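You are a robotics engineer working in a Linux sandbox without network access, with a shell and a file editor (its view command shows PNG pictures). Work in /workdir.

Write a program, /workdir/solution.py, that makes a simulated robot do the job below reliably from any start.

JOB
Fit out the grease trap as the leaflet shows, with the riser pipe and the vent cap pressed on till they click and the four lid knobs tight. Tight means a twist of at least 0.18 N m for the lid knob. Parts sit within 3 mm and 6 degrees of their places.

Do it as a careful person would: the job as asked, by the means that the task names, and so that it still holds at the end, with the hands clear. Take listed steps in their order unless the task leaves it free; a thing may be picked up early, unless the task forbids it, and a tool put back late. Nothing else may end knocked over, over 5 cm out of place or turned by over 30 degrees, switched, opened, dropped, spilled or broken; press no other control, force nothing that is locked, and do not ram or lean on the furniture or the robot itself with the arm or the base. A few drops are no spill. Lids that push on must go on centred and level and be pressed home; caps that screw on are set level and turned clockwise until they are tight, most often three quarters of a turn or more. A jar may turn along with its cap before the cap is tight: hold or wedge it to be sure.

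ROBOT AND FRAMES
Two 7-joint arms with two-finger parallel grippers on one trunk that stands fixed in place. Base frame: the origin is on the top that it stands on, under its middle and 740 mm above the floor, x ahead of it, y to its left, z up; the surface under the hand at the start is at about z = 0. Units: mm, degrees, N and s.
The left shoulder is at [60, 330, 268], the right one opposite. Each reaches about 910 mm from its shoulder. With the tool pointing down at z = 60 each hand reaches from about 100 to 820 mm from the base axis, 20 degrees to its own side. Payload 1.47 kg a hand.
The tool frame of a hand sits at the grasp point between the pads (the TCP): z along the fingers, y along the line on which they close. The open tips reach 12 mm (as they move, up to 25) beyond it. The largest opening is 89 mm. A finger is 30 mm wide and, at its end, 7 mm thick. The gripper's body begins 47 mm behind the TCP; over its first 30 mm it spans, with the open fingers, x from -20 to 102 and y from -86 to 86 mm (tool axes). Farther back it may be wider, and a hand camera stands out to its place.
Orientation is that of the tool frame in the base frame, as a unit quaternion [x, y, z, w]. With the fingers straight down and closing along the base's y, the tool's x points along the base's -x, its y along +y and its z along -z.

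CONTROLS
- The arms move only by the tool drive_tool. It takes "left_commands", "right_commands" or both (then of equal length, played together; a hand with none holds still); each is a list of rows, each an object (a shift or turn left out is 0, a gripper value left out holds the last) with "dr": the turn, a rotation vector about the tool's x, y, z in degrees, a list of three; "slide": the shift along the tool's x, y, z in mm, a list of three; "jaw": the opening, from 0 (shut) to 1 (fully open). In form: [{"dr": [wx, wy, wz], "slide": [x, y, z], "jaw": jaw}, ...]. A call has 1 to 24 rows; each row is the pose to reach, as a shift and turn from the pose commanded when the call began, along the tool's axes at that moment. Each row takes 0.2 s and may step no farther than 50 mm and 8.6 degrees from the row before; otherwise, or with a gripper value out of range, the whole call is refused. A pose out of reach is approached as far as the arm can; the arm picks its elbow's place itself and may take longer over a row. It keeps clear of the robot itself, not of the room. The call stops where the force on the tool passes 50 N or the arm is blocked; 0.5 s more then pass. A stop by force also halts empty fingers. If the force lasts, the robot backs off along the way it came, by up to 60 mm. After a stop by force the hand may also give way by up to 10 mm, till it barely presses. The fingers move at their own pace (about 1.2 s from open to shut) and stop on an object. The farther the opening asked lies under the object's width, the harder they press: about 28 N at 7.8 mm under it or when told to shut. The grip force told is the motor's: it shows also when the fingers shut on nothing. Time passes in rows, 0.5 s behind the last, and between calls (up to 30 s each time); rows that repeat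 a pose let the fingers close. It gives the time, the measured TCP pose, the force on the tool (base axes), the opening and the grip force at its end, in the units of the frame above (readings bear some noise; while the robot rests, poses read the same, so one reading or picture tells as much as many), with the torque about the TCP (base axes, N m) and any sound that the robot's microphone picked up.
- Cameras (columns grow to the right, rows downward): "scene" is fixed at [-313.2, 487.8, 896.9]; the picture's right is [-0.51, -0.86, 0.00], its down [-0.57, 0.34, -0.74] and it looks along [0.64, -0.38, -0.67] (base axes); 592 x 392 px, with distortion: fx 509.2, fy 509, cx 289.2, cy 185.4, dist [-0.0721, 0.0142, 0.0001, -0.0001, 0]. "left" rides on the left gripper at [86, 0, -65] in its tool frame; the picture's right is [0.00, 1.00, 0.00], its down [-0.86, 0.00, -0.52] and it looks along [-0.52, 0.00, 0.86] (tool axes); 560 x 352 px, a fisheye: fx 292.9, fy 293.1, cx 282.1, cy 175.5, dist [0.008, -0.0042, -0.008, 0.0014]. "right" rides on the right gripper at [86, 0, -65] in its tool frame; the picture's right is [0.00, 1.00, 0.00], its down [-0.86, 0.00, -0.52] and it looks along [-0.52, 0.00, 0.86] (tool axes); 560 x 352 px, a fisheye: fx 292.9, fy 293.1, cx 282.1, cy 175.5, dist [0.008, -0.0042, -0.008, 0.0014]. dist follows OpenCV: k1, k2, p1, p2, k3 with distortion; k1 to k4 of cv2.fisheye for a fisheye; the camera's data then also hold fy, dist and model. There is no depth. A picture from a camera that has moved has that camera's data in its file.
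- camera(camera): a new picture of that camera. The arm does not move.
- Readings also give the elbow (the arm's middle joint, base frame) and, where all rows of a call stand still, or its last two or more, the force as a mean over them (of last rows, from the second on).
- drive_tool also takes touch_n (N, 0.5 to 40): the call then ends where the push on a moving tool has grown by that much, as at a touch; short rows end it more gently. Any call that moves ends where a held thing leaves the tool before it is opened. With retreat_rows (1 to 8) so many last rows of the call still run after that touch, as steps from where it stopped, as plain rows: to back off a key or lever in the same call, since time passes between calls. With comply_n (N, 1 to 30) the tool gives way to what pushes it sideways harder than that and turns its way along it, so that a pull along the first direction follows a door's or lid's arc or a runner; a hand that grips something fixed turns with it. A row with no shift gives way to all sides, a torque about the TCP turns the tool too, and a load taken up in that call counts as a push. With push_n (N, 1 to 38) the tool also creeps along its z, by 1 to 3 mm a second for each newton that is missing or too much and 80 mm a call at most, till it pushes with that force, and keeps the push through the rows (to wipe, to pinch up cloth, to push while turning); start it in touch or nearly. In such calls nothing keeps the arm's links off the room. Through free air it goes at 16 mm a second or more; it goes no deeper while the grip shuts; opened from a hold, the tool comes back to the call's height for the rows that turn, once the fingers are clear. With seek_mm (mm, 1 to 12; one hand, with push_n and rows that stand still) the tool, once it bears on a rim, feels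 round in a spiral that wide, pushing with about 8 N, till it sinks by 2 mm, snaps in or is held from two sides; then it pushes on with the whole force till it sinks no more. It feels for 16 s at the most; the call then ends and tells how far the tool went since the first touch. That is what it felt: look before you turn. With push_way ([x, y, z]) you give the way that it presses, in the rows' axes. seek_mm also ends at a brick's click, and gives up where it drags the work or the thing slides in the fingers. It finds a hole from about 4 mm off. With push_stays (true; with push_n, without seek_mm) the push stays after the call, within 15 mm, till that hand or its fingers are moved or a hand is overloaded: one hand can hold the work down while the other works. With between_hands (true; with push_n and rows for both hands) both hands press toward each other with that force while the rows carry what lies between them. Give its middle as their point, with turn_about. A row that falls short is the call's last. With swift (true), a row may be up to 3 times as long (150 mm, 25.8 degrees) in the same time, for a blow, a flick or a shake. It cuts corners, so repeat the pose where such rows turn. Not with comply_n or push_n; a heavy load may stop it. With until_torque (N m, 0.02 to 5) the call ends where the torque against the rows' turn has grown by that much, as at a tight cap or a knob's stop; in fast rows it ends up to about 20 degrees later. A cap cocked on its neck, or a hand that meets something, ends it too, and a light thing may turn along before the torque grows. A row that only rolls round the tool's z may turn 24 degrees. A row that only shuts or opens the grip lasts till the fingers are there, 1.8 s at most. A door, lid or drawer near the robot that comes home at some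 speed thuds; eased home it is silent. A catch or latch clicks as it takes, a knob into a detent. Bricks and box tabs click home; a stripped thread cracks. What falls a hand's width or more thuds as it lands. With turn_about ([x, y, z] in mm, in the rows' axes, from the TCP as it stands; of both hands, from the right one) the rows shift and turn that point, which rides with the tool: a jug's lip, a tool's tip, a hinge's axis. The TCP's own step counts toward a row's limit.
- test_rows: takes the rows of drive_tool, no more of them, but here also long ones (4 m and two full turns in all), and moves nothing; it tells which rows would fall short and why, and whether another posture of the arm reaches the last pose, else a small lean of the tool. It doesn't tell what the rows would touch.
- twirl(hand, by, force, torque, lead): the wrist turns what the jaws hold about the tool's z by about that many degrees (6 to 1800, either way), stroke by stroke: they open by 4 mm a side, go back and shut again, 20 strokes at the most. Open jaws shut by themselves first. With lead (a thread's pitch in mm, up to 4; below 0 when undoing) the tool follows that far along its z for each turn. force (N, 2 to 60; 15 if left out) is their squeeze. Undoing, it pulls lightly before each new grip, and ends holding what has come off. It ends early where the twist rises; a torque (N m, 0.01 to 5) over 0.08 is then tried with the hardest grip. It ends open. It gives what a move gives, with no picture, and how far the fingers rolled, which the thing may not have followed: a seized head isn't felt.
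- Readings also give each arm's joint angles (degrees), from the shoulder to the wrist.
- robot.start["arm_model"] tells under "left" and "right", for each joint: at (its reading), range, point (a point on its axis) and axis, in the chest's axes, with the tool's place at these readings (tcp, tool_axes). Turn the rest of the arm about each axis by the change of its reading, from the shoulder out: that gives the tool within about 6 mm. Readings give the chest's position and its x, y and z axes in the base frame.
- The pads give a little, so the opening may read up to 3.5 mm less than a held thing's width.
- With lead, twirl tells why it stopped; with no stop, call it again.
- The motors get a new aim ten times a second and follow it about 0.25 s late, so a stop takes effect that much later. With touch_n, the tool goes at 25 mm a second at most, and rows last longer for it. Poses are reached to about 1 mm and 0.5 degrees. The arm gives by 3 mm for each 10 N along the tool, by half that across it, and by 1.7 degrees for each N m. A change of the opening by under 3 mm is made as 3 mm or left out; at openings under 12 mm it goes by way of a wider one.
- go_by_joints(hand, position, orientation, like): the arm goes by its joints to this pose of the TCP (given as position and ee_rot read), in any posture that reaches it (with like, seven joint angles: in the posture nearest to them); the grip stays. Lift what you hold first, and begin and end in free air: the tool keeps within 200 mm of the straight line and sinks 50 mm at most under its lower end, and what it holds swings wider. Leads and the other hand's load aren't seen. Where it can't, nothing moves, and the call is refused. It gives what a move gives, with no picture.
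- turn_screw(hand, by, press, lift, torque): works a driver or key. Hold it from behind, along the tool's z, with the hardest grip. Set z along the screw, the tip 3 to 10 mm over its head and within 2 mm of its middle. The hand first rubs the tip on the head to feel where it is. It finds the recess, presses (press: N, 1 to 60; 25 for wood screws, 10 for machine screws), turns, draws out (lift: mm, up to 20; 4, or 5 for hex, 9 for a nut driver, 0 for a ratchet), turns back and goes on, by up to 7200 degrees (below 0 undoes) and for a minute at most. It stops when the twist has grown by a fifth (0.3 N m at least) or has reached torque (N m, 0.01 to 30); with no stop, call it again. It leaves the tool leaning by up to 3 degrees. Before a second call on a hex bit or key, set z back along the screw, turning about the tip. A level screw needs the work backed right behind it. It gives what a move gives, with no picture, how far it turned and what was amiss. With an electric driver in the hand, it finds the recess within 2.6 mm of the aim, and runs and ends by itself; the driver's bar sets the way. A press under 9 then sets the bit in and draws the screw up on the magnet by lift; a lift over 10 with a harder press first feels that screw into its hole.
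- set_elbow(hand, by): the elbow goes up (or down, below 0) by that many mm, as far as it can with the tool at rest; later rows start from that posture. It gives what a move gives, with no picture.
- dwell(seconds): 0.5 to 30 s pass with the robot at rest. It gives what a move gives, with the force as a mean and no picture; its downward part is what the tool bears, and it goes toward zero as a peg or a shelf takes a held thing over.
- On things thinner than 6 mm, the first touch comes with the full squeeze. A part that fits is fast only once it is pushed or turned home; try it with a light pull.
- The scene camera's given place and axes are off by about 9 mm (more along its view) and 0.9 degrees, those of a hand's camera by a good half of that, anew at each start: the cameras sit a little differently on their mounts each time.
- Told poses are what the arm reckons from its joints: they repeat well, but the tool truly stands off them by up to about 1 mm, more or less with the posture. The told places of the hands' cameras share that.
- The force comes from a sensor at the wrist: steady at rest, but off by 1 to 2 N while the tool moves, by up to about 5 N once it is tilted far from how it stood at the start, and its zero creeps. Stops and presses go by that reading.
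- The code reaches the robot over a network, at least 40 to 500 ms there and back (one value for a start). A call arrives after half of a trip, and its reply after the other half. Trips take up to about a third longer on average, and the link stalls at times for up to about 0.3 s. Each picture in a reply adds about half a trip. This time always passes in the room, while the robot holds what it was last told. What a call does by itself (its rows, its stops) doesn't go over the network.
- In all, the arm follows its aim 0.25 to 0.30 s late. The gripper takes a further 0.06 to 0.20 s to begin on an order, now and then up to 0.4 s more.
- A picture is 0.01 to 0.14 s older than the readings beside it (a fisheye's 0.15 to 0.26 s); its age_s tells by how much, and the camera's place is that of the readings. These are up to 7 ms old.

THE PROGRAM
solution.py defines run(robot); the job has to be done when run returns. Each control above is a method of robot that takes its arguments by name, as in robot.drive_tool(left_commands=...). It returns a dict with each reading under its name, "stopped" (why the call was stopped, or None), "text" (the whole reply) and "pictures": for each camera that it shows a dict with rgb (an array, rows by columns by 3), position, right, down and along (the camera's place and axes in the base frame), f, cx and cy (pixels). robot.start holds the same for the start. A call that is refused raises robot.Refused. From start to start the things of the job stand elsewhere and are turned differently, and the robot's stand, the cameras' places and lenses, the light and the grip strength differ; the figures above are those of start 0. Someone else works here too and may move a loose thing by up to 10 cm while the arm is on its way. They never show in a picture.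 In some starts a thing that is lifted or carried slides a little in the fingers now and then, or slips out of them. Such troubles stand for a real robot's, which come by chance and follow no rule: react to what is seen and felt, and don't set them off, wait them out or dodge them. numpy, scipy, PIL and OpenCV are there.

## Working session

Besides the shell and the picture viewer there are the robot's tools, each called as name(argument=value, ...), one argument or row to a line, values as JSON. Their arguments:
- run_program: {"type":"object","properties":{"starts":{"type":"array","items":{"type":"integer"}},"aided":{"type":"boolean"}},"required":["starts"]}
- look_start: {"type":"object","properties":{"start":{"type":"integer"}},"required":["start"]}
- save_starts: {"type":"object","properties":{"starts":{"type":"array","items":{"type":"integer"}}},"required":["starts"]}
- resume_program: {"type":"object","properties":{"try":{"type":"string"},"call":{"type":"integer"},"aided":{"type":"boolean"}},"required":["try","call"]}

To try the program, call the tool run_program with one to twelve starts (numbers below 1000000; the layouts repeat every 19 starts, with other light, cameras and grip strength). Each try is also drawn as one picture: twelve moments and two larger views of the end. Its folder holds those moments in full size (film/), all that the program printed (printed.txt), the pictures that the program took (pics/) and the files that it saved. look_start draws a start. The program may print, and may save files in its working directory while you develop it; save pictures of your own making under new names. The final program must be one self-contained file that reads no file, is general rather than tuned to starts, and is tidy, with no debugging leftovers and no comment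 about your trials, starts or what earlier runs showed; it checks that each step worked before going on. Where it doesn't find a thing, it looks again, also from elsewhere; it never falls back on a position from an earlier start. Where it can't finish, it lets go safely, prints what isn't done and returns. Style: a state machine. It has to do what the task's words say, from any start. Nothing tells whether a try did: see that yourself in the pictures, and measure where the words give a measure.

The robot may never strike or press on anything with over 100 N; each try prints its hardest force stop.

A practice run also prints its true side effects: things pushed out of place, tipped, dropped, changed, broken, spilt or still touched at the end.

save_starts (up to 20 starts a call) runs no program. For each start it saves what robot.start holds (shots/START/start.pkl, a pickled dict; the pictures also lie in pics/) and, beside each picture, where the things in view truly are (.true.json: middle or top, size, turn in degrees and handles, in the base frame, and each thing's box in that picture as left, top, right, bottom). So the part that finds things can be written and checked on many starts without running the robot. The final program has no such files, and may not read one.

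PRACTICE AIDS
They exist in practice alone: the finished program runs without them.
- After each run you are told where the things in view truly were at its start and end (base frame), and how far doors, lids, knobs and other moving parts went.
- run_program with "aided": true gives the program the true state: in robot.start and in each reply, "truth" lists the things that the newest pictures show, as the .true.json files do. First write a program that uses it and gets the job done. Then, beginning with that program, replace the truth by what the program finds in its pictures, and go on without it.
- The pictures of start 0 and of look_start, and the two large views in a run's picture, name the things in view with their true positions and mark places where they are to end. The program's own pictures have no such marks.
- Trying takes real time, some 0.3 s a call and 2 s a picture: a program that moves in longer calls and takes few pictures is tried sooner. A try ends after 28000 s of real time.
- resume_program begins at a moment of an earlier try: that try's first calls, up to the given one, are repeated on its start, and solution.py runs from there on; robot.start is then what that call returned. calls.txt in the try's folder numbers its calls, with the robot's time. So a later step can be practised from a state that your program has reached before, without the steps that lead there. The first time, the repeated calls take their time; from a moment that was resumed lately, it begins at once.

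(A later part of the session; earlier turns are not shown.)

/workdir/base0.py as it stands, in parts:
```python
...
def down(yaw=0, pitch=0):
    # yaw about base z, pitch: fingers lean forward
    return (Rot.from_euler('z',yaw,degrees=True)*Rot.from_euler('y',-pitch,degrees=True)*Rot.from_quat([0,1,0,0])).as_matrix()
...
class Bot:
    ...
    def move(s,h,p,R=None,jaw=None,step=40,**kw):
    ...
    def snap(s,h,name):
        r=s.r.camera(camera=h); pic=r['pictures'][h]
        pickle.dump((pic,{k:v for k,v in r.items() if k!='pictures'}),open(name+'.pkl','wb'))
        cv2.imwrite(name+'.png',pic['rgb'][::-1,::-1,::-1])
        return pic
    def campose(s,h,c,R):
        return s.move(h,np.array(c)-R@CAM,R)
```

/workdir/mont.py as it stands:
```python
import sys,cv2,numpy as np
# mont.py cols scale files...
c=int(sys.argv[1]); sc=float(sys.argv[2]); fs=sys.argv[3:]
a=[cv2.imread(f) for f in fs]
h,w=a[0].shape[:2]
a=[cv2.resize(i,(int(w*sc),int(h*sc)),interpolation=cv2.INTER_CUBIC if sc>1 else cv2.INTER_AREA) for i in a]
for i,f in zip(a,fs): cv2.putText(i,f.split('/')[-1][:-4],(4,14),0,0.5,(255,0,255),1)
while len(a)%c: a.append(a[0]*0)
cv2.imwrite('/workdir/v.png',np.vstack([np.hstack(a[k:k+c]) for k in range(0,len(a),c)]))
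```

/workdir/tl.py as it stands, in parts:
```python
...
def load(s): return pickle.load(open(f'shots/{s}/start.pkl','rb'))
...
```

View /workdir/v2.png

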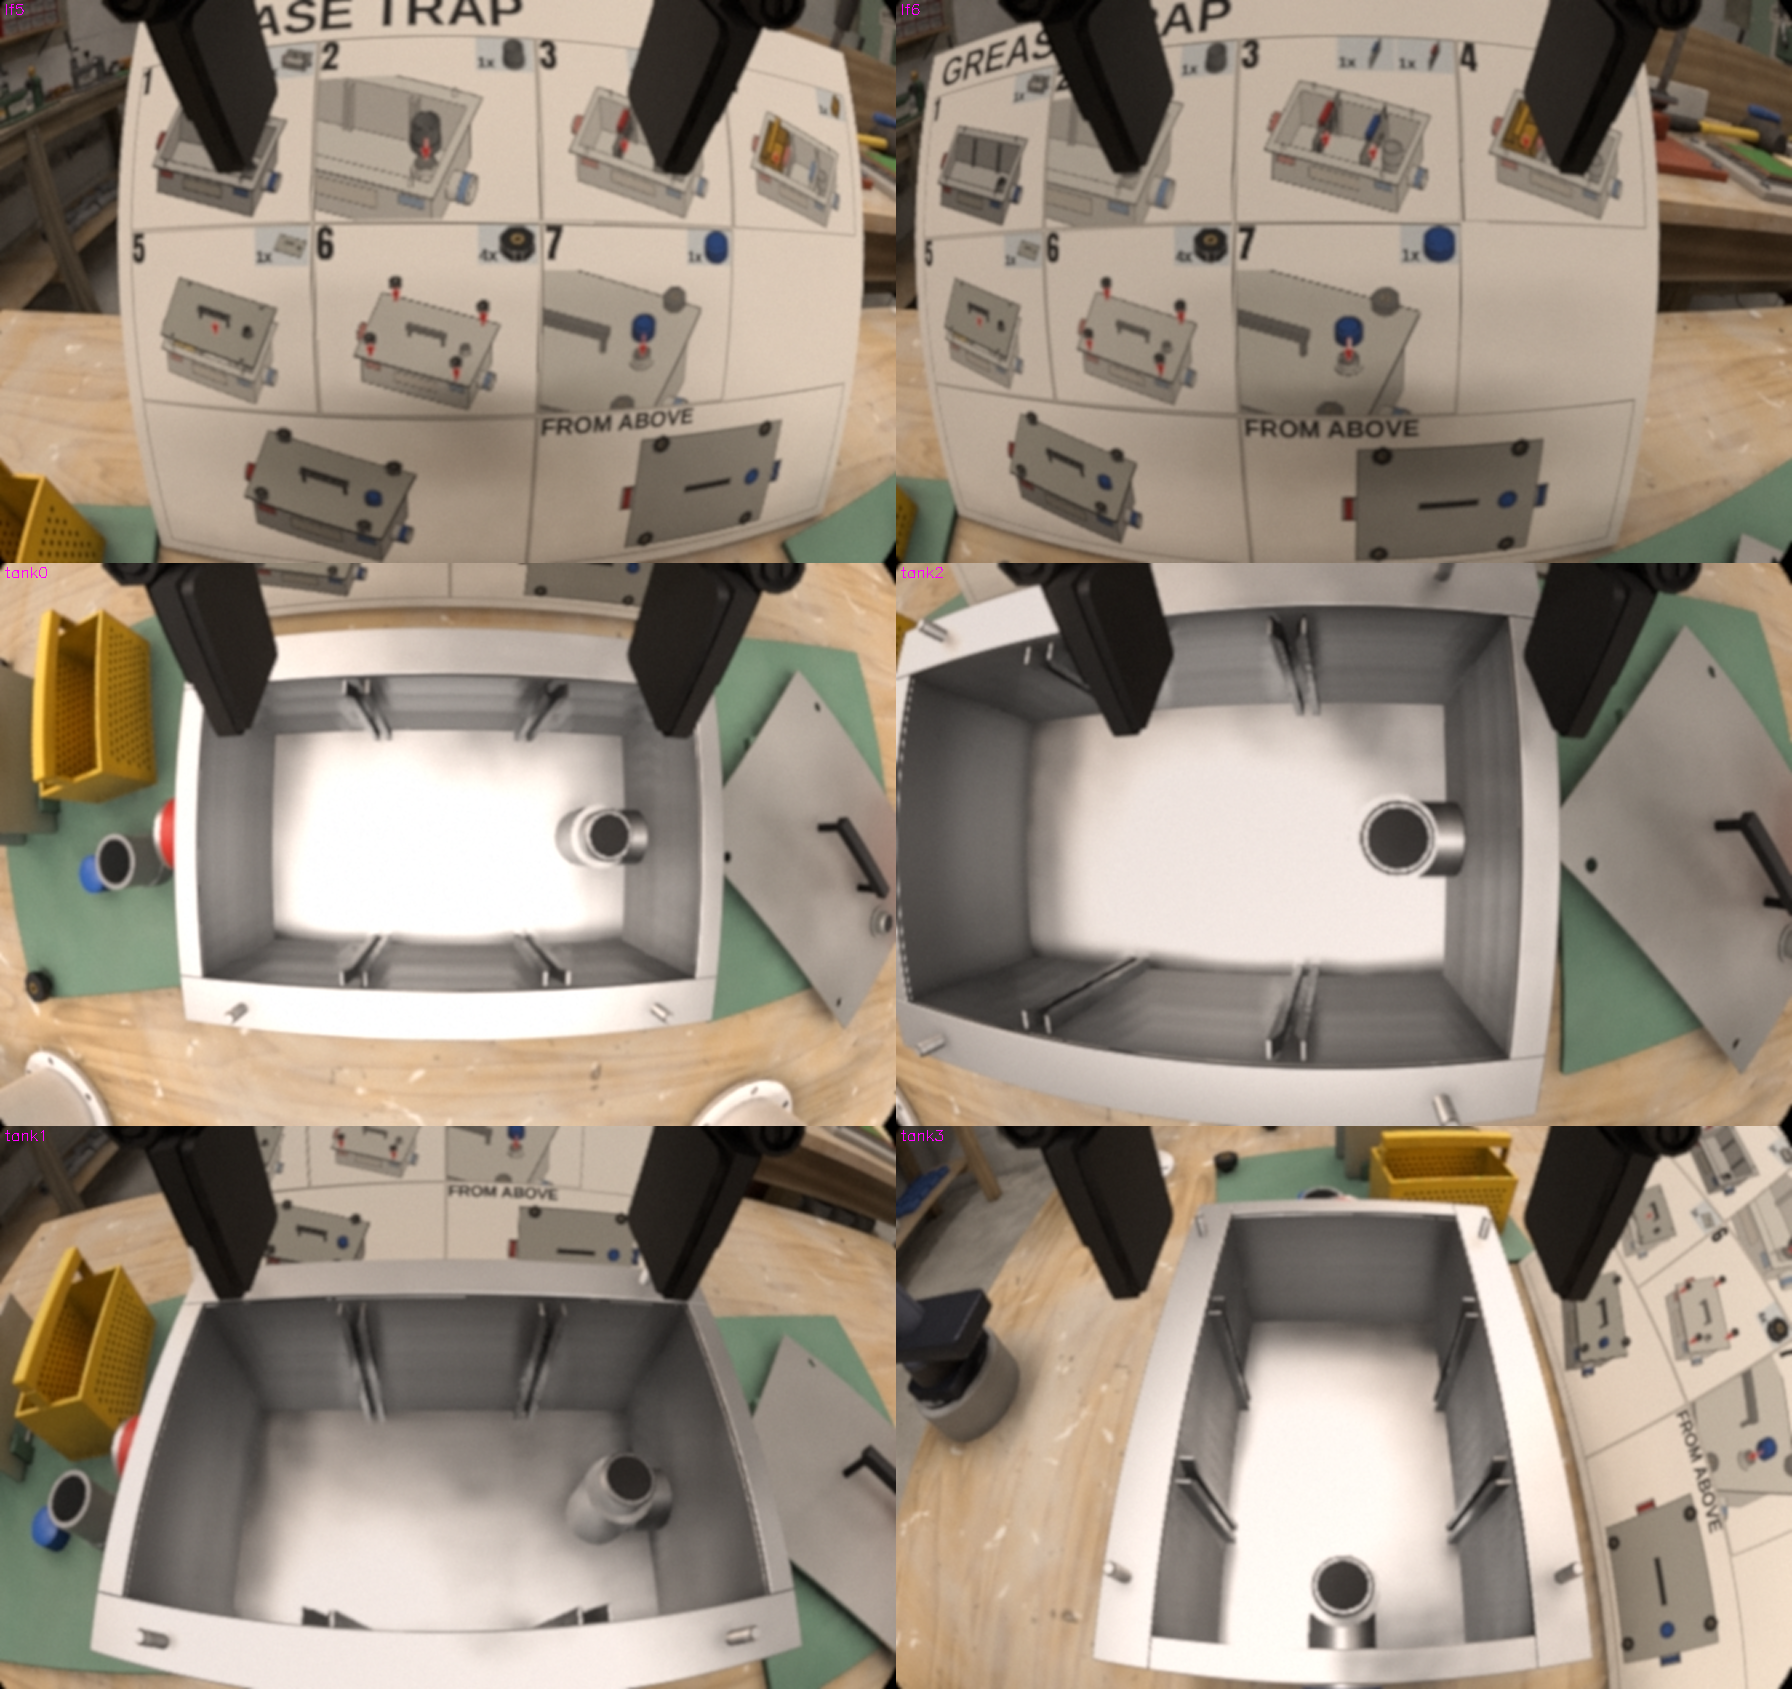

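View /workdir/v.png

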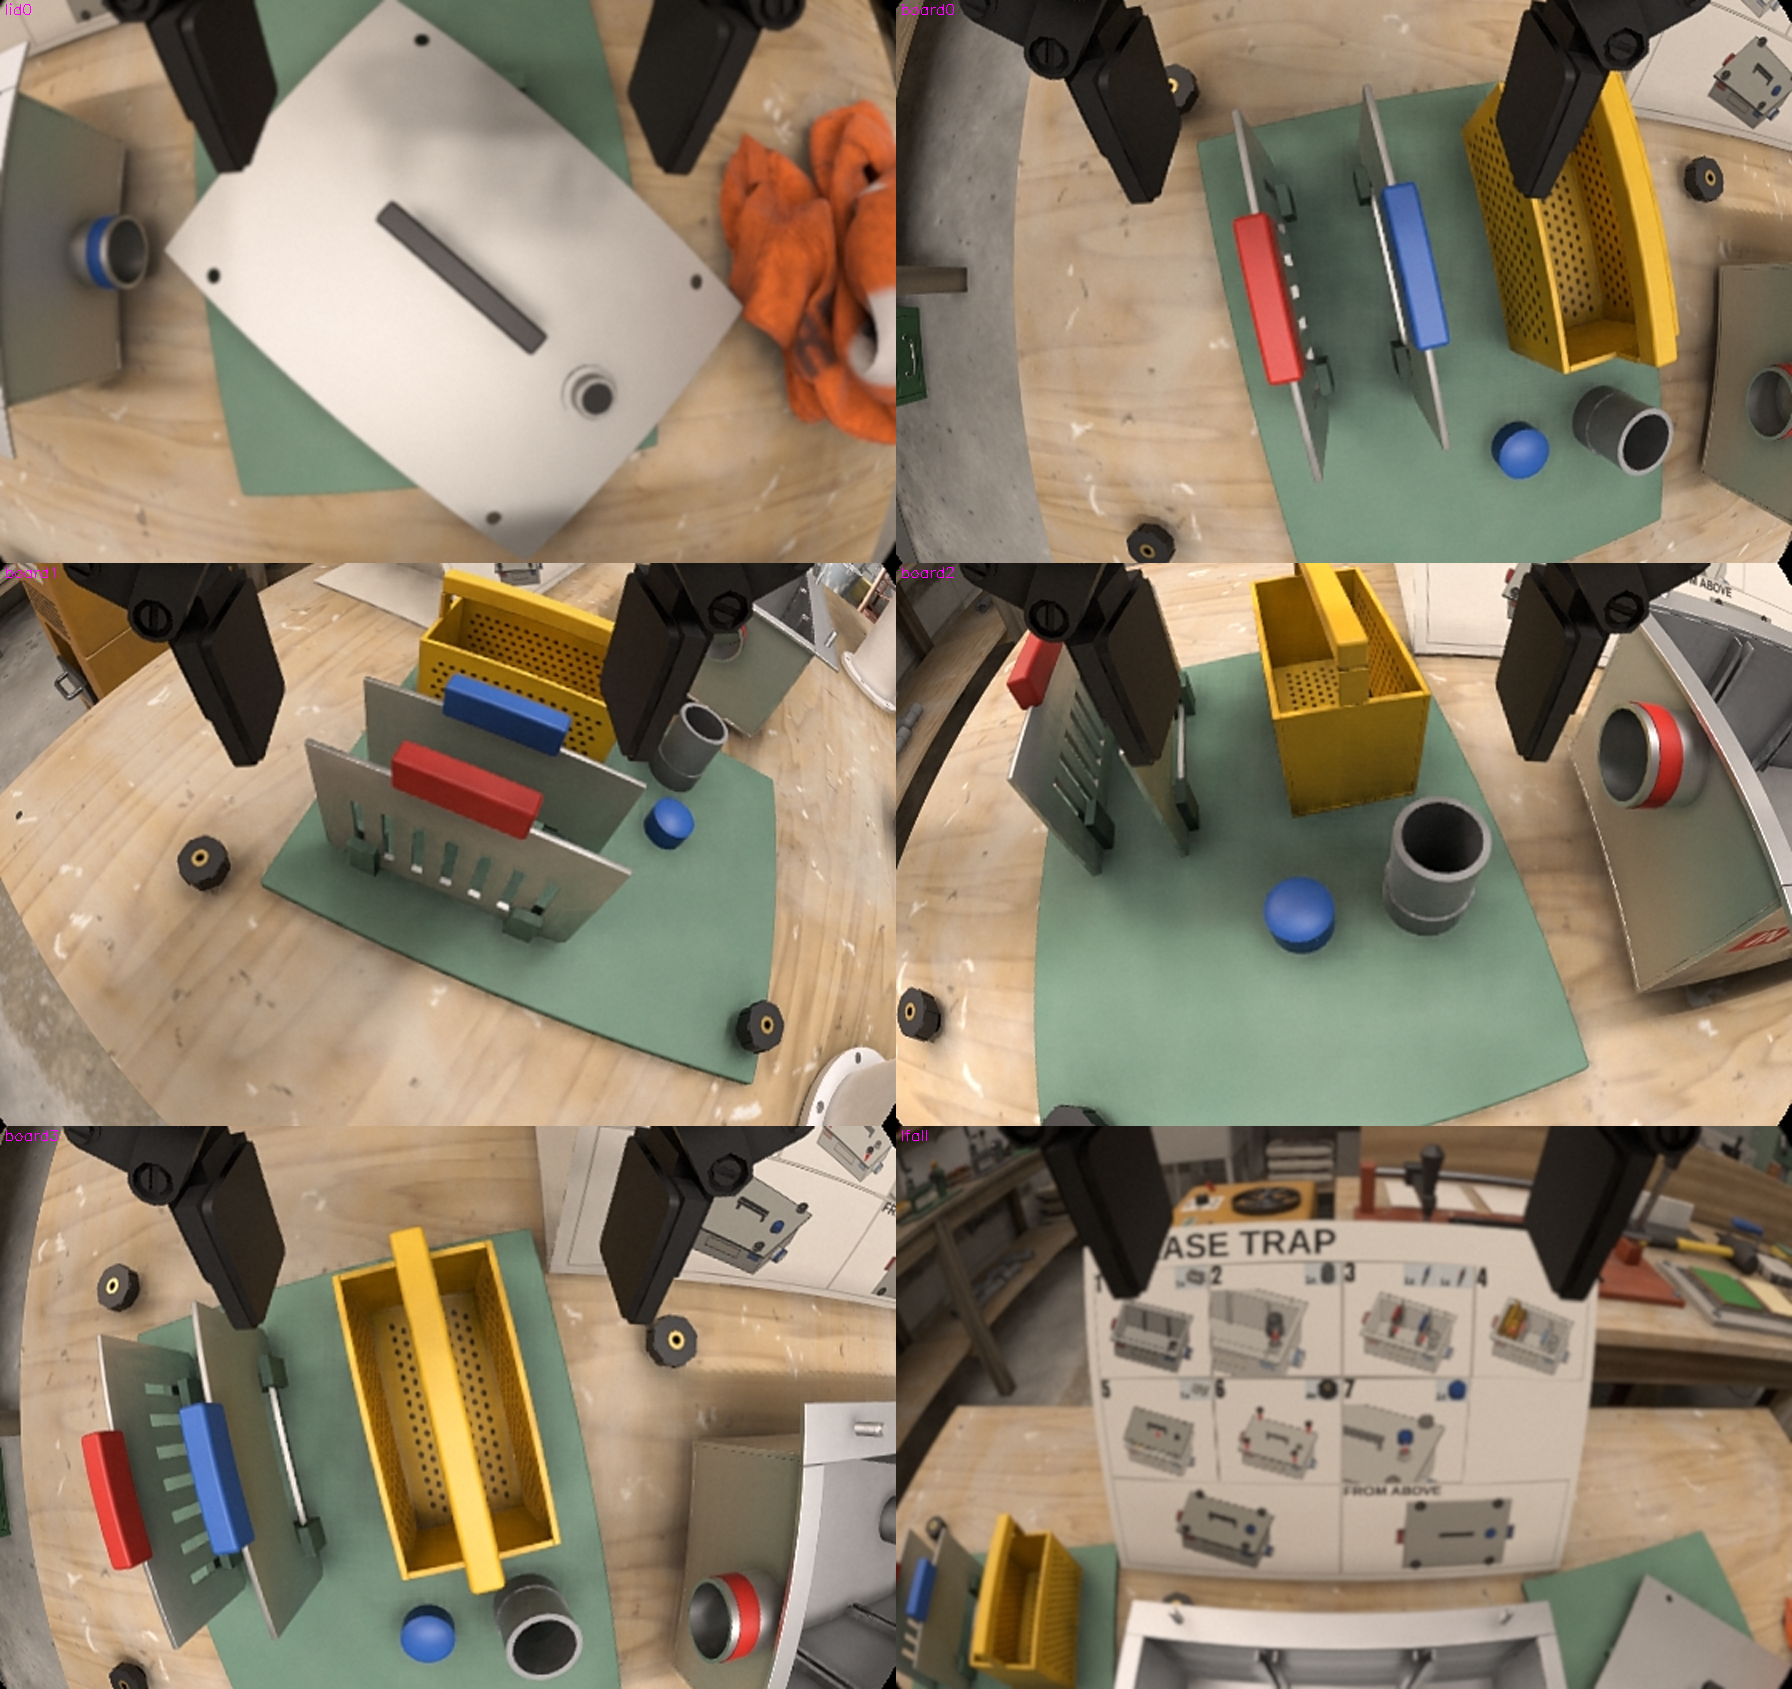

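```bash
cd /workdir; cat base0.py > solution.py; cat >> solution.py <<'E'
def look(b,h,target,dist,az,el,name,roll=0):
    # camera at dist from the target, looking toward azimuth az, el degrees below the horizon
    R=down(az,90-el-31.2)
    al=R@np.array([-0.5185,0,0.855])
    b.campose(h,np.array(target)-dist*al,R)
    b.last=b.r.dwell(seconds=0.5)
    b.snap(h,name)
def run(robot):
    b=Bot(robot)
    r=robot.test_rows(left_commands=[{'slide':[0,0,100]},{'slide':[0,0,100],'dr':[0,0,170]},{'slide':[-900,0,100],'dr':[0,0,170]}])
    print(r)
    r=robot.test_rows(left_commands=[{'slide':[0,0,100]}])
    print(r)
    # finger reach
    b.move('left',[400,500,200],down(0)); b.move('left',[400,500,45],down(0))
    for jaw in [1,0.8,0.6,0.45,0.3,0.15,0]:
        b.move('left',[400,500,32],down(0),jaw=jaw)
        b.last=robot.drive_tool(left_commands=[{'jaw':jaw}])
        b.snap('left',f'jaw{int(jaw*100)}')
        r=b.move('left',[400,500,0],down(0),step=2,touch_n=3)
        print(jaw,r['left_opening'],r['left_position'],r['left_ft_force'],r['left_grasp_force'])
    print(r['text'])
    b.move('left',[400,500,250],down(0),jaw=1)
    b.move('right',[400,-200,330],down(0))
    look(b,'left',[317,165,30],170,-20,35,'riser0')
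    look(b,'left',[317,165,30],130,-20,60,'riser1')
    look(b,'left',[317,165,60],150,-20,90,'riser2')
    b.move('left',[300,450,250],down(0))
    look(b,'left',[512,418,10],150,-10,33,'knob0')
    look(b,'left',[512,418,10],120,-10,55,'knob1')
    b.move('left',[400,450,300],down(0))
    # the post and the arm bases
    b.move('right',[300,-100,300],down(90))
    look(b,'right',[0,0,60],300,150,35,'post0')
    look(b,'right',[0,0,60],350,120,70,'post1')
    look(b,'right',[0,0,100],350,90,35,'post2')
    b.move('right',[400,-200,330],down(90))
    # the other gripper
    b.move('left',[400,150,330],down(0))
    look(b,'right',[400,150,430],330,90,10,'grip0')
    b.move('left',[400,150,330],down(-90))
    b.snap('right','grip1')
    for jaw in (0.6,0.3,0):
        b.last=robot.drive_tool(left_commands=[{'jaw':jaw}]); b.snap('right',f'grip1_{int(jaw*100)}')
    b.move('left',[400,150,330],down(0)); b.snap('right','grip2')
E
```

```text
(no output)
```

run_program(
  starts=[0],
  aided=true,
)

```text
start 0: the program ran to its end; ended at 87 s after 76 calls; force stops 0; side effects: none; picture: runs/004_start0/film.png
truly, at the start (base frame, mm): grease trap tank middle [335.0, -60.0, 67.0], turned -90.0 degrees; inlet baffle middle [396.0, 345.0, 59.0], turned -78.0 degrees; outlet baffle middle [407.0, 296.0, 57.0], turned -78.0 degrees; strainer basket middle [430.0, 209.0, 59.0], turned -78.0 degrees; trap lid middle [319.0, -395.0, 38.0], turned -131.0 degrees; riser pipe middle [317.0, 165.0, 34.0], turned -78.0 degrees; lid knob middle [512.0, 418.0, 10.0], turned 38.0 degrees; lid knob middle [236.0, 443.0, 10.0], turned -21.0 degrees; lid knob middle [199.0, 313.0, 18.0], turned -61.0 degrees; lid knob middle [467.0, 81.0, 10.0], turned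 60.0 degrees; vent cap middle [305.0, 222.0, 18.0], turned 53.0 degrees; leaflet middle [603.0, -60.0, 133.0], turned -90.0 degrees; trap parts board middle [355.0, 250.0, 17.0], turned -78.0 degrees
truly, at the end (base frame, mm): grease trap tank middle [335.0, -60.0, 67.0], turned -90.0 degrees; inlet baffle middle [396.0, 345.0, 59.0], turned -78.0 degrees; outlet baffle middle [407.0, 296.0, 57.0], turned -78.0 degrees; strainer basket middle [449.0, 209.0, 59.0], turned -76.0 degrees; trap lid middle [319.0, -395.0, 38.0], turned -131.0 degrees; riser pipe middle [317.0, 165.0, 34.0], turned -78.0 degrees; lid knob middle [512.0, 418.0, 10.0], turned 38.0 degrees; lid knob middle [236.0, 443.0, 10.0], turned -21.0 degrees; lid knob middle [199.0, 313.0, 18.0], turned -61.0 degrees; lid knob middle [467.0, 81.0, 10.0], turned 60.0 degrees; vent cap middle [305.0, 222.0, 18.0], turned 53.0 degrees; trap parts board middle [355.0, 250.0, 17.0], turned -78.0 degrees; leaflet middle [603.0, -60.0, 133.0], turned -90.0 degrees
0.0, 33.0], 'yaw': -78.0, 'tilt': 0, 'foot_top_z': [0.0, 33.0]}], 'pictures': {}}
STOP stopped in row 12 (left hand): the force on the tool changed by as much as was asked; the commanded pose now lies on the row's line, as far along as the tool got
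1 88.9 [400.4, 500.2, 12.4] [0.0, 0.3, 0.5] 0.1
STOP stopped in row 9 (left hand): the force on the tool changed by as much as was asked; the commanded pose now lies on the row's line, as far along as the tool got
0.8 71.2 [400.1, 500.1, 18.4] [-0.3, -0.1, 0.6] 0.3
STOP stopped in row 7 (left hand): the force on the tool changed by as much as was asked; the commanded pose now lies on the row's line, as far along as the tool got
0.6 53.3 [400.3, 500.0, 22.6] [-0.3, -0.3, 0.2] 0.2
STOP stopped in row 6 (left hand): the force on the tool changed by as much as was asked; the commanded pose now lies on the row's line, as far along as the tool got
0.45 40.0 [399.8, 500.2, 24.2] [-0.2, 0.2, 0.1] 0.1
STOP stopped in row 5 (left hand): the force on the tool changed by as much as was asked; the commanded pose now lies on the row's line, as far along as the tool got
0.3 27.3 [399.7, 500.4, 25.1] [-0.1, -0.1, 0.4] 0.2
STOP stopped in row 5 (left hand): the force on the tool changed by as much as was asked; the commanded pose now lies on the row's line, as far along as the tool got
0.15 13.3 [400.0, 499.2, 25.3] [-0.1, 0.1, 0.5] 0.1
STOP stopped in row 6 (left hand): the force on the tool changed by as much as was asked; the commanded pose now lies on the row's line, as far along as the tool got
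0 0.0 [400.6, 500.1, 24.5] [-0.3, 0.0, 0.5] 21.5
time_s: 33.3
left_position: [400.6, 500.1, 24.5]
left_ee_rot: [0.0, 1.0, 0.002, 0.001]
left_ft_force: [-0.3, 0.0, 0.5]
left_moment: [-0.01, -0.03, 0.01]
left_opening: 0.0
left_grasp_force: 21.5
left_joint angles: [67.5, -66.9, -95.1, 140.8, -78.8, 69.2, -154.9]
left_elbow: [4.1, 601.0, 379.0]
right_position: [462.8, -7.3, 298.0]
right_ee_rot: [0.0, 1.0, 0.0, 0.0]
right_ft_force: [-0.1, -0.2, 0.1]
right_moment: [0.03, -0.01, 0.0]
right_opening: 88.9
right_grasp_force: 0.2
right_joint angles: [25.9, 7.4, 13.8, 96.7, -1.8, 76.1, -140.0]
right_elbow: [133.9, -280.0, 552.1]
left joints allow a turn about the tool's z of: [20.0, -360.0]
chest position: [0.0, 0.0, 268.0]
chest axes: [[1.0, 0.0, 0.0], [0.0, 1.0, 0.0], [0.0, 0.0, 1.0]]
stopped in row 6 (left hand): the force on the tool changed by as much as was asked; the commanded pose now lies on the row's line, as far along as the tool got
```

```bash
cd /workdir/runs/004_start0; head -c 1500 printed.txt | cut -c1-900; python3 ../../mont.py 3 1.1 riser0.png riser1.png riser2.png knob0.png knob1.png jaw30.png post0.png post1.png post2.png grip0.png grip1.png grip1_30.png
```

```text
{'stopped': None, 'text': 'left hand would fall short: row 2, 3 (row 2: joint 2, 7 at its end (1 is at the shoulder); short by 2.0 mm and 91.0 degrees; no clear posture reaches the last pose from here)', 'left hand would fall short': 'row 2, 3 (row 2: joint 2, 7 at its end (1 is at the shoulder); short by 2.0 mm and 91.0 degrees; no clear posture reaches the last pose from here)', 'truth': [{'name': 'grease trap tank', 'centre': [335.0, -60.0, 67.0], 'size': [310.0, 192.0, 134.0], 'yaw': -90.0, 'tilt': 0, 'foot_top_z': [0.0, 134.0]}, {'name': 'inlet baffle', 'centre': [396.0, 345.0, 59.0], 'size':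 [12.0, 142.0, 102.0], 'yaw': -78.0, 'tilt': 0, 'foot_top_z': [8.0, 110.0]}, {'name': 'outlet baffle', 'centre': [407.0, 296.0, 57.0], 'size': [12.0, 142.0, 98.0], 'yaw': -78.0, 'tilt': 0, 'foot_top_z': [8.0, 106.0]}, {'name': 'strainer basket', 'centre': [430.0, 209.0, 59.0], 'size': [66.0, 126
```

View /workdir/v.png

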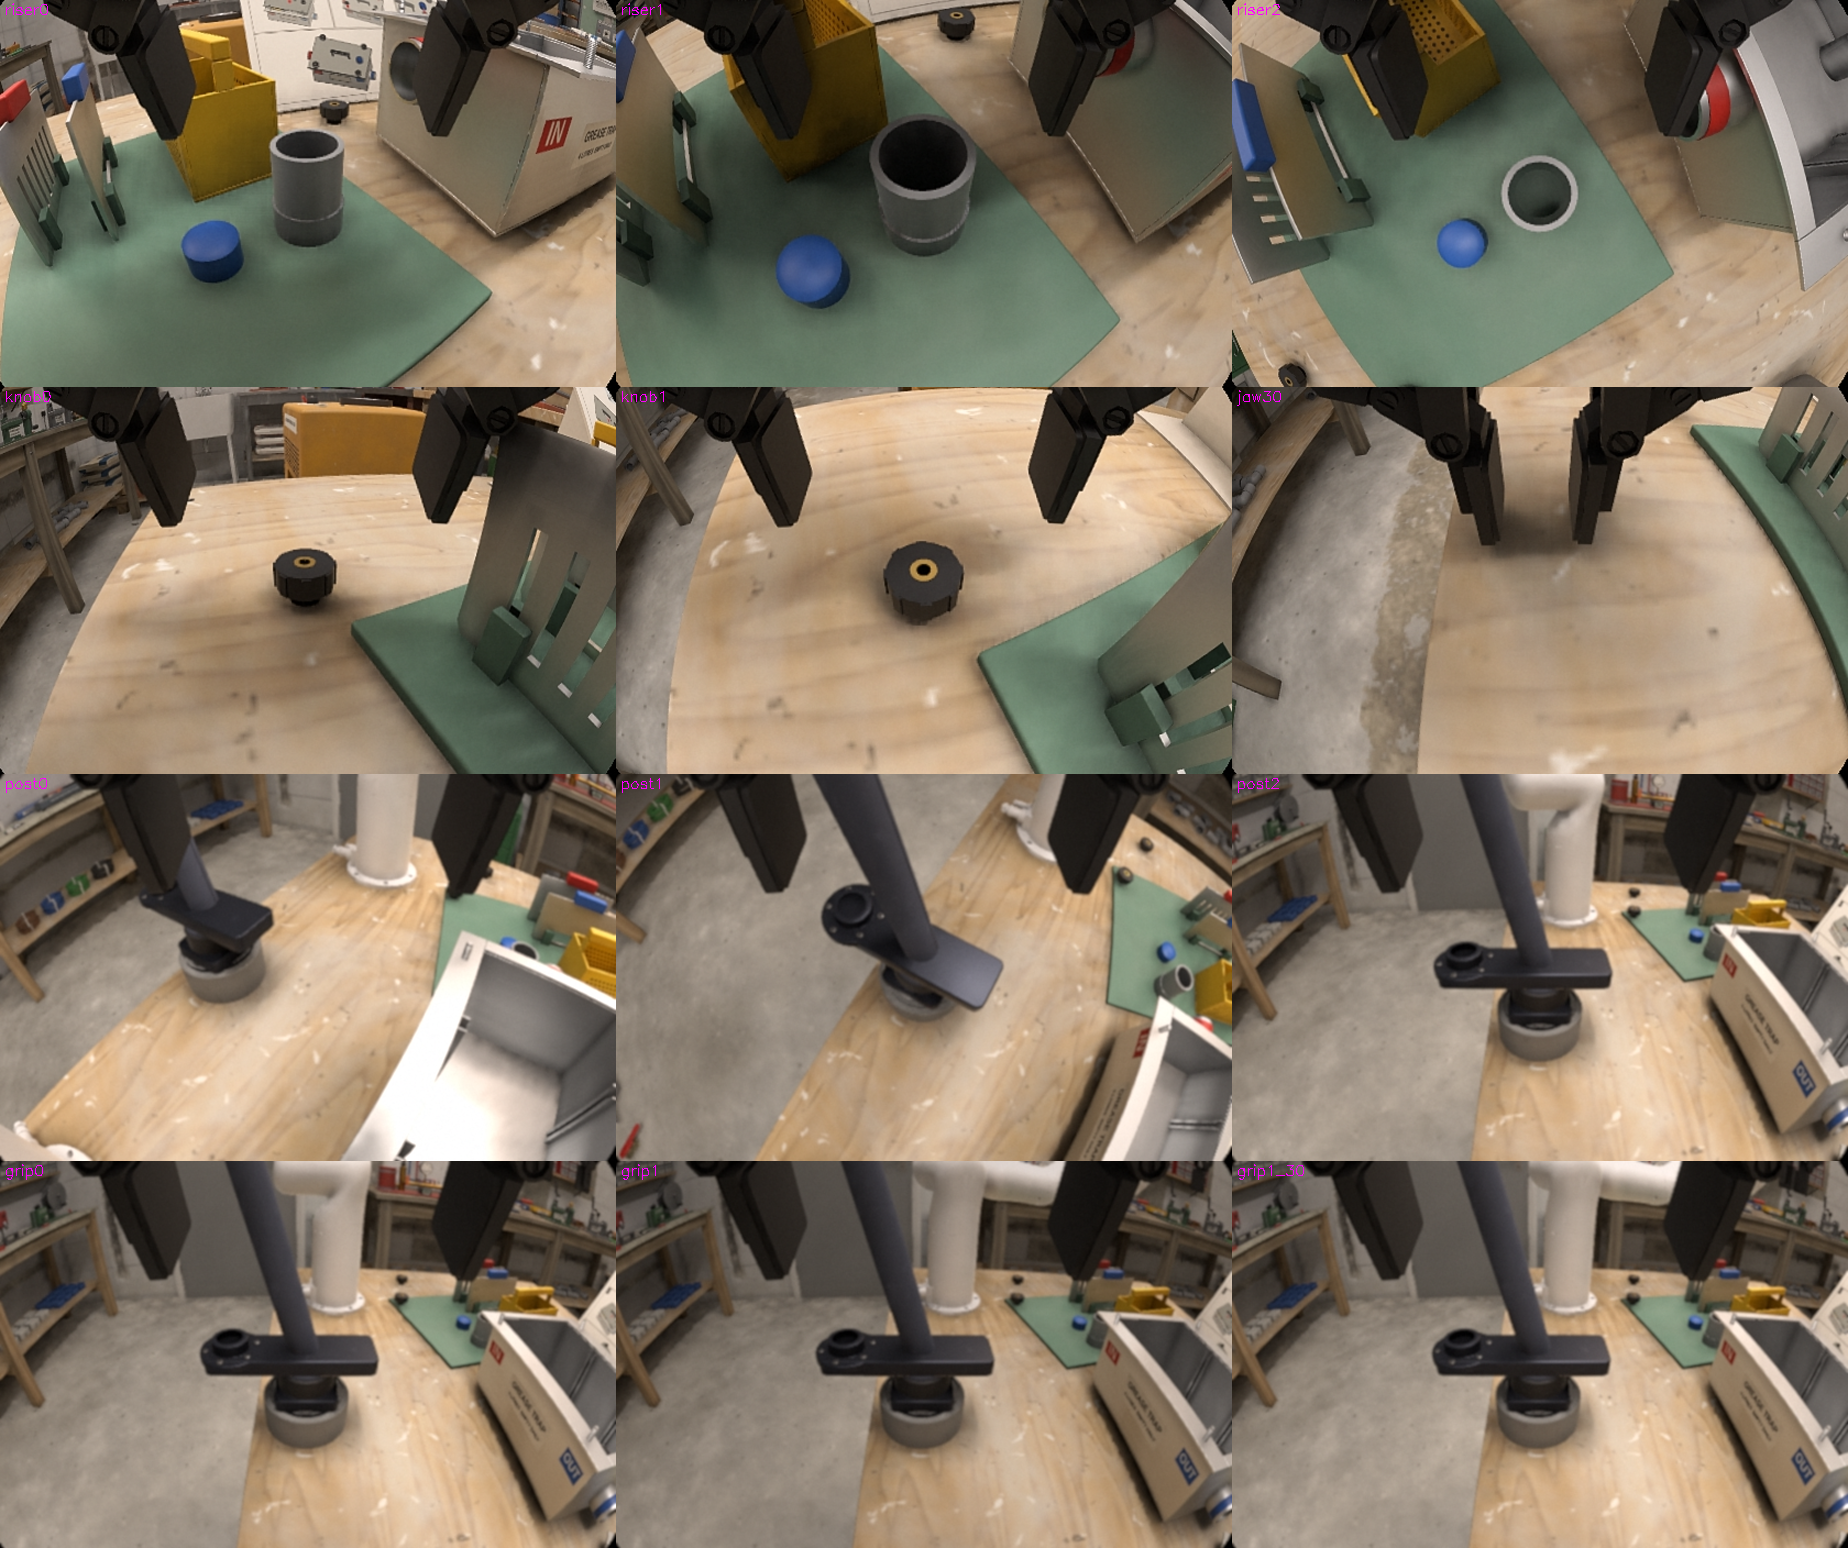

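```bash
cd /workdir/runs/004_start0; python3 -c "
import pickle
for n in ['post1','post2','grip0','grip2']:
    p,r=pickle.load(open(n+'.pkl','rb')); print(n,r['right_position'],r['right_ee_rot'],r['right_joint angles'],r['right_elbow'],r['left_position'],r['left_joint angles'])
"; grep -o "'stopped': [^,]*, 'text': '[^']*'" printed.txt; tail -22 calls.txt | tr '\n' ';'
```

```text
'stopped': None, 'text': 'left hand would fall short: row 2, 3 (row 2: joint 2, 7 at its end (1 is at the shoulder); short by 2.0 mm and 91.0 degrees; no clear posture reaches the last pose from here)'
'stopped': None, 'text': 'every row is in reach'
55 63.0 s camera;56 65.5 s drive_tool;57 66.5 s dwell;58 66.6 s camera;59 69.6 s drive_tool;60 70.7 s dwell;61 70.8 s camera;62 71.7 s drive_tool;63 73.9 s drive_tool;64 74.7 s drive_tool;65 75.7 s dwell;66 75.8 s camera;67 78.9 s drive_tool;68 79.0 s camera;69 80.4 s drive_tool;70 80.5 s camera;71 82.0 s drive_tool;72 82.1 s camera;73 83.3 s drive_tool;74 83.4 s camera;75 86.4 s drive_tool;76 86.5 s camera;Traceback (most recent call last):
  File "<string>", line 4, in <module>
    p,r=pickle.load(open(n+'.pkl','rb')); print(n,r['right_position'],r['right_ee_rot'],r['right_joint angles'],r['right_elbow'],r['left_position'],r['left_joint angles'])
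                                                  ~^^^^^^^^^^^^^^^^^^
KeyError: 'right_position'
```

View /workdir/runs/004_start0/film.png

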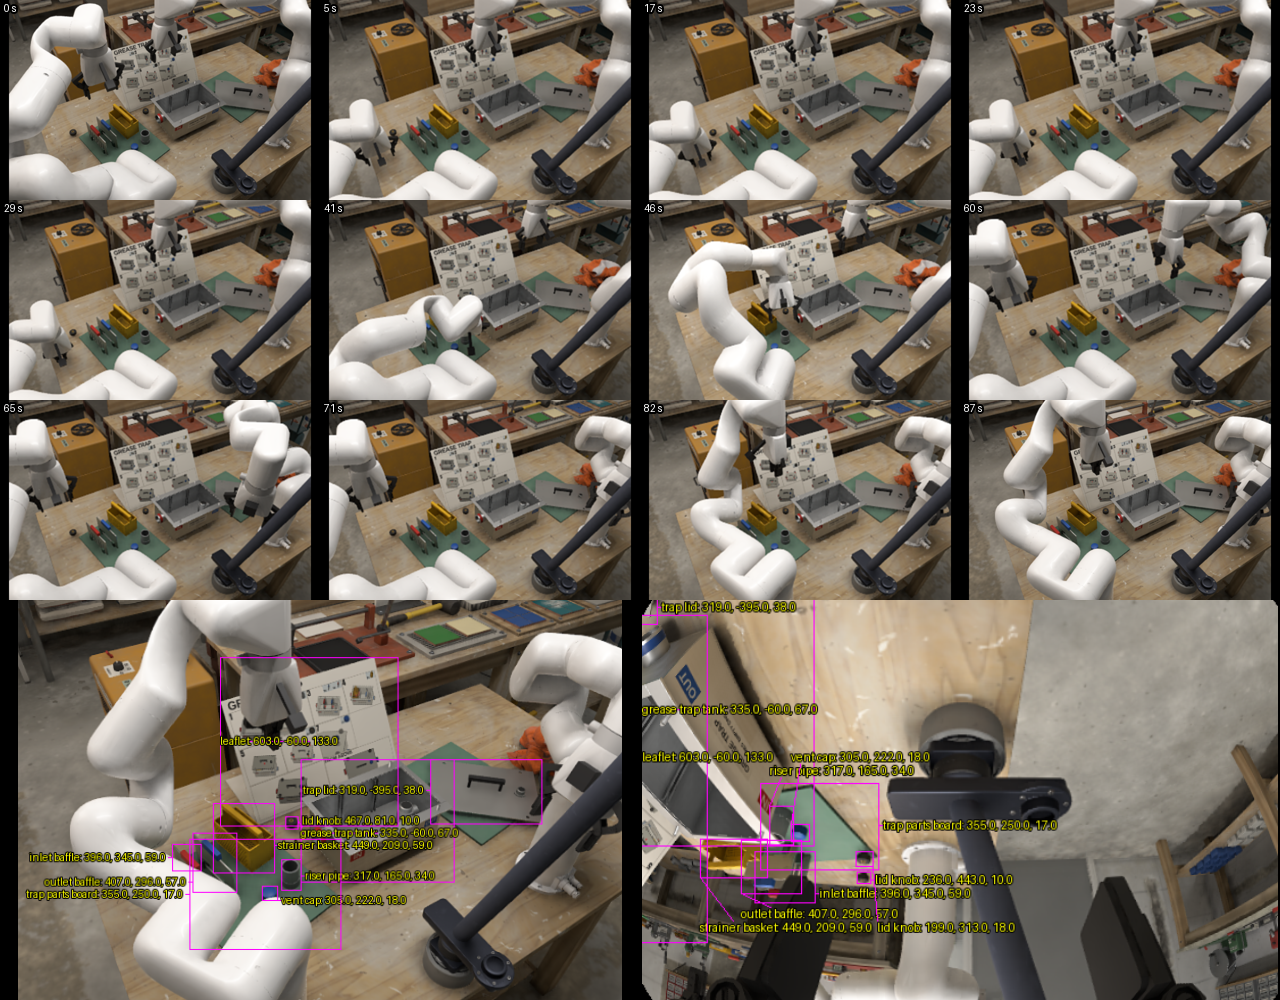

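```bash
cd /workdir; cat > devlog.py <<'E'
import pickle as _pickle
class Logged:
    def __init__(s,robot):
        s._r=robot; s.start=robot.start; s.Refused=robot.Refused; s._log=[('start',{},robot.start)]
    def __getattr__(s,name):
        f=getattr(s._r,name)
        def call(**kw):
            try: r=f(**kw)
            except s._r.Refused as e:
                s._log.append((name,kw,{'refused':str(e)})); raise
            s._log.append((name,kw,r)); return r
        return call
    def note(s,tag,**kw): s._log.append(('note',dict(tag=tag,**kw),{}))
    def save(s):
        out=[]
        for n,k,r in s._log:
            r=dict(r)
            if r.get('pictures'):
                r['pictures']={c:dict(p,rgb=cv2.imencode('.png',p['rgb'])[1]) for c,p in r['pictures'].items()}
            out.append((n,k,r))
        _pickle.dump(out,open('log.pkl','wb'))
E
cat base0.py devlog.py > solution.py; cat >> solution.py <<'E'
def run(robot):
    robot=Logged(robot)
    try: go(robot)
    finally: robot.save()
def go(robot):
    b=Bot(robot)
    b.move('right',[400,-450,330],down(-30))
    def show(h,r): print(h,r[h+'_position'],r[h+'_joint angles'],r[h+'_elbow'],[v for k,v in r.items() if 'allow' in k], r['text'].split('chest axes')[1].split('\n')[1:])
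    for p,y in [([400,300,200],0),([400,300,200],60),([400,300,200],120),([400,300,200],180),([400,300,200],240),([400,300,200],180),([400,300,200],90),([400,0,200],90),([300,-200,200],90),([300,-200,200],0),([400,300,200],0),([400,600,200],60),([200,700,200],120),([50,550,200],150),([250,330,200],90),([150,100,200],30),([400,300,200],30)]:
        show('left',b.move('left',p,down(y)))
    for k in range(3):
        show('left',robot.drive_tool(left_commands=[{}]*10))
    for by in (60,60,60):
        b.last=robot.set_elbow(hand='left',by=by); show('left',b.last)
    for p,y in [([400,300,150],30),([400,300,200],30),([400,0,200],30),([400,300,200],30),([400,300,200],120)]:
        show('left',b.move('left',p,down(y)))
    b.move('left',[400,150,330],down(0))
    R=down(0,90-10-31.2)
    r=robot.go_by_joints(hand='right',position=[420,-120,420],orientation=list(Rot.from_matrix(down(80,45)).as_quat())); b.last=r; show('right',r)
    b.last=robot.dwell(seconds=0.5)
    b.snap('right','grip0')
    b.move('left',[400,150,330],down(80))
    b.snap('right','grip1')
    for jaw in (0.6,0.45,0.3,0):
        b.last=robot.drive_tool(left_commands=[{'jaw':jaw}]); b.snap('right',f'grip1_{int(jaw*100)}')
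    b.move('left',[400,150,330],down(170)); b.snap('right','grip2')
    b.move('left',[400,150,330],down(260)); b.snap('right','grip3')
    b.move('left',[400,350,230],down(170)); b.snap('right','grip4')
E
cat > rl.py <<'E'
import pickle,cv2,numpy as np
def readlog(d):
    L=pickle.load(open(d+'/log.pkl','rb'))
    for n,k,r in L:
        for c,p in (r.get('pictures') or {}).items(): p['rgb']=cv2.imdecode(p['rgb'],1)
    return L
E
```

```text
(no output)
```

run_program(
  starts=[0],
)

```text
start 0: the program ran to its end; ended at 96 s after 49 calls; force stops 0; side effects: none; picture: runs/005_start0/film.png
truly, at the start (base frame, mm): grease trap tank middle [335.0, -60.0, 67.0], turned -90.0 degrees; inlet baffle middle [396.0, 345.0, 59.0], turned -78.0 degrees; outlet baffle middle [407.0, 296.0, 57.0], turned -78.0 degrees; strainer basket middle [430.0, 209.0, 59.0], turned -78.0 degrees; trap lid middle [319.0, -395.0, 38.0], turned -131.0 degrees; riser pipe middle [317.0, 165.0, 34.0], turned -78.0 degrees; lid knob middle [512.0, 418.0, 10.0], turned 38.0 degrees; lid knob middle [236.0, 443.0, 10.0], turned -21.0 degrees; lid knob middle [199.0, 313.0, 18.0], turned -61.0 degrees; lid knob middle [467.0, 81.0, 10.0], turned 60.0 degrees; vent cap middle [305.0, 222.0, 18.0], turned 53.0 degrees; leaflet middle [603.0, -60.0, 133.0], turned -90.0 degrees; trap parts board middle [355.0, 250.0, 17.0], turned -78.0 degrees
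truly, at the end (base frame, mm): grease trap tank middle [335.0, -60.0, 67.0], turned -90.0 degrees; inlet baffle middle [396.0, 345.0, 59.0], turned -78.0 degrees; outlet baffle middle [407.0, 296.0, 57.0], turned -78.0 degrees; strainer basket middle [430.0, 209.0, 59.0], turned -78.0 degrees; trap lid middle [319.0, -395.0, 38.0], turned -131.0 degrees; riser pipe middle [317.0, 165.0, 34.0], turned -78.0 degrees; lid knob middle [512.0, 418.0, 10.0], turned 38.0 degrees; lid knob middle [236.0, 443.0, 10.0], turned -21.0 degrees; lid knob middle [199.0, 313.0, 18.0], turned -61.0 degrees; lid knob middle [467.0, 81.0, 10.0], turned 60.0 degrees; vent cap middle [305.0, 222.0, 18.0], turned 53.0 degrees; trap parts board middle [355.0, 250.0, 17.0], turned -78.0 degrees; leaflet middle [603.0, -60.0, 133.0], turned -90.0 degrees
.1, 462.0, 531.0] [[140.0, -260.0]] []
left [400.3, 0.1, 200.5] [76.8, 2.8, -33.2, 118.8, 1.9, 58.8, -47.3] [101.0, 280.0, 557.9] [[120.0, -220.0]] []
left [299.2, -199.9, 199.1] [86.1, 24.7, -24.9, 91.4, 11.0, 66.4, -31.5] [94.0, 166.2, 513.9] [[150.0, -230.0]] []
left [299.6, -200.5, 200.6] [74.1, 23.1, -10.2, 91.4, 4.4, 65.8, -117.2] [113.9, 176.0, 517.0] [[60.0, -320.0]] []
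left [398.9, 300.7, 200.5] [49.0, -31.3, -40.1, 143.8, -22.0, 62.7, -156.3] [8.1, 440.9, 539.0] [[50.0, -360.0]] []
left [399.2, 599.9, 201.1] [34.0, -15.0, -68.7, 126.8, -16.3, 59.7, -145.4] [40.1, 402.9, 556.1] [[60.0, -330.0]] []
left [200.7, 699.9, 200.1] [-2.2, -27.0, -60.9, 133.6, -26.7, 62.9, -107.8] [-52.0, 371.9, 541.1] [[90.0, -300.0]] []
left [51.0, 549.9, 200.2] [-44.9, -68.3, -36.8, 160.1, -34.4, 84.4, -86.5] [-144.0, 171.0, 414.9] [[130.0, -360.0]] []
left [142.8, 447.6, 200.8] [-81.4, -82.1, 18.1, 168.8, 17.8, 92.8, -135.8] [34.1, 47.0, 358.0] [[0.0, 0.0]] []
left [142.9, 447.7, 201.4] [-81.4, -82.0, 17.9, 168.7, 17.7, 92.9, -135.8] [33.0, 48.1, 358.0] [[0.0, 0.0]] []
left [400.7, 300.4, 201.2] [-45.2, -33.5, 45.0, 143.0, 25.7, 64.5, -167.0] [-6.0, 210.9, 532.9] [[20.0, -360.0]] []
left [400.8, 300.4, 201.2] [-45.2, -33.6, 45.0, 143.1, 25.8, 64.5, -166.9] [-6.0, 210.9, 532.9] [[20.0, -360.0]] []
left [400.8, 300.4, 201.2] [-45.2, -33.6, 45.0, 143.1, 25.8, 64.5, -166.9] [-6.0, 210.9, 532.9] [[20.0, -360.0]] []
left [400.8, 300.4, 201.2] [-45.2, -33.6, 45.0, 143.1, 25.8, 64.5, -166.9] [-6.0, 210.9, 532.9] [[20.0, -360.0]] []
left [400.6, 300.7, 201.2] [3.9, -23.4, 0.8, 144.3, 0.6, 59.0, -145.4] [-8.0, 334.1, 557.9] [] []
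left [400.5, 300.7, 201.1] [3.8, -23.4, 0.9, 144.4, 0.7, 58.9, -145.5] [-8.0, 334.1, 557.9] [] []
left [400.5, 300.7, 201.1] [3.8, -23.4, 0.9, 144.4, 0.7, 58.9, -145.5] [-8.0, 334.1, 557.9] [] []
left [400.6, 300.3, 149.9] [4.2, -18.7, 0.9, 149.6, 0.1, 49.0, -145.3] [16.0, 332.0, 562.0] [[80.0, -360.0]] []
left [399.0, 299.7, 200.1] [4.5, -23.7, 0.6, 144.8, 0.1, 58.7, -145.1] [-9.9, 335.0, 557.0] [[80.0, -360.0]] []
left [401.9, 1.1, 200.8] [20.5, 2.8, 23.6, 118.5, -1.0, 59.0, -105.1] [111.0, 288.0, 558.1] [[70.0, -280.0]] []
left [400.5, 298.4, 200.0] [6.2, -23.0, -0.9, 144.2, -0.3, 59.0, -144.2] [-6.0, 337.9, 557.9] [[80.0, -360.0]] []
left [400.5, 300.0, 200.1] [-9.4, -24.1, 13.5, 144.6, 6.3, 58.9, -60.3] [-10.0, 306.0, 555.9] [[170.0, -280.0]] []
right [419.8, -120.2, 419.7] [-18.4, -30.3, 19.5, 124.0, 55.1, 80.9, 91.7] [-34.0, -280.1, 545.8] [] []
```

```bash
cd /workdir/runs/005_start0; head -7 printed.txt; python3 ../../mont.py 3 1.1 grip0.png grip1.png grip1_45.png grip1_0.png grip2.png grip4.png
```

```text
left [399.3, 300.2, 199.9] [74.2, -49.1, -58.1, 141.4, -41.5, 74.8, -139.1] [47.0, 538.1, 480.8] [[50.0, -350.0]] []
left [400.8, 299.6, 200.3] [62.5, -37.8, -50.6, 142.5, -31.2, 67.2, -88.2] [24.9, 484.9, 520.0] [[110.0, -290.0]] []
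left [399.4, 299.9, 199.9] [49.2, -31.0, -40.0, 143.7, -21.9, 62.8, -36.1] [9.9, 439.9, 540.0] [[170.0, -230.0]] []
left [400.6, 300.3, 200.2] [36.8, -26.9, -29.4, 144.1, -14.6, 60.4, 17.4] [1.9, 405.8, 549.9] [[230.0, -170.0]] []
left [400.3, 300.1, 199.7] [25.6, -24.8, -19.3, 144.5, -9.0, 59.3, 72.7] [-3.1, 378.9, 555.0] [[290.0, -110.0]] []
left [399.6, 299.6, 200.2] [36.9, -27.0, -29.2, 144.2, -14.8, 60.6, 17.7] [2.0, 406.0, 550.0] [[230.0, -170.0]] []
left [399.5, 300.6, 200.0] [55.9, -34.2, -45.6, 143.4, -26.7, 64.6, -62.1] [16.1, 462.0, 531.0] [[140.0, -260.0]] []
```

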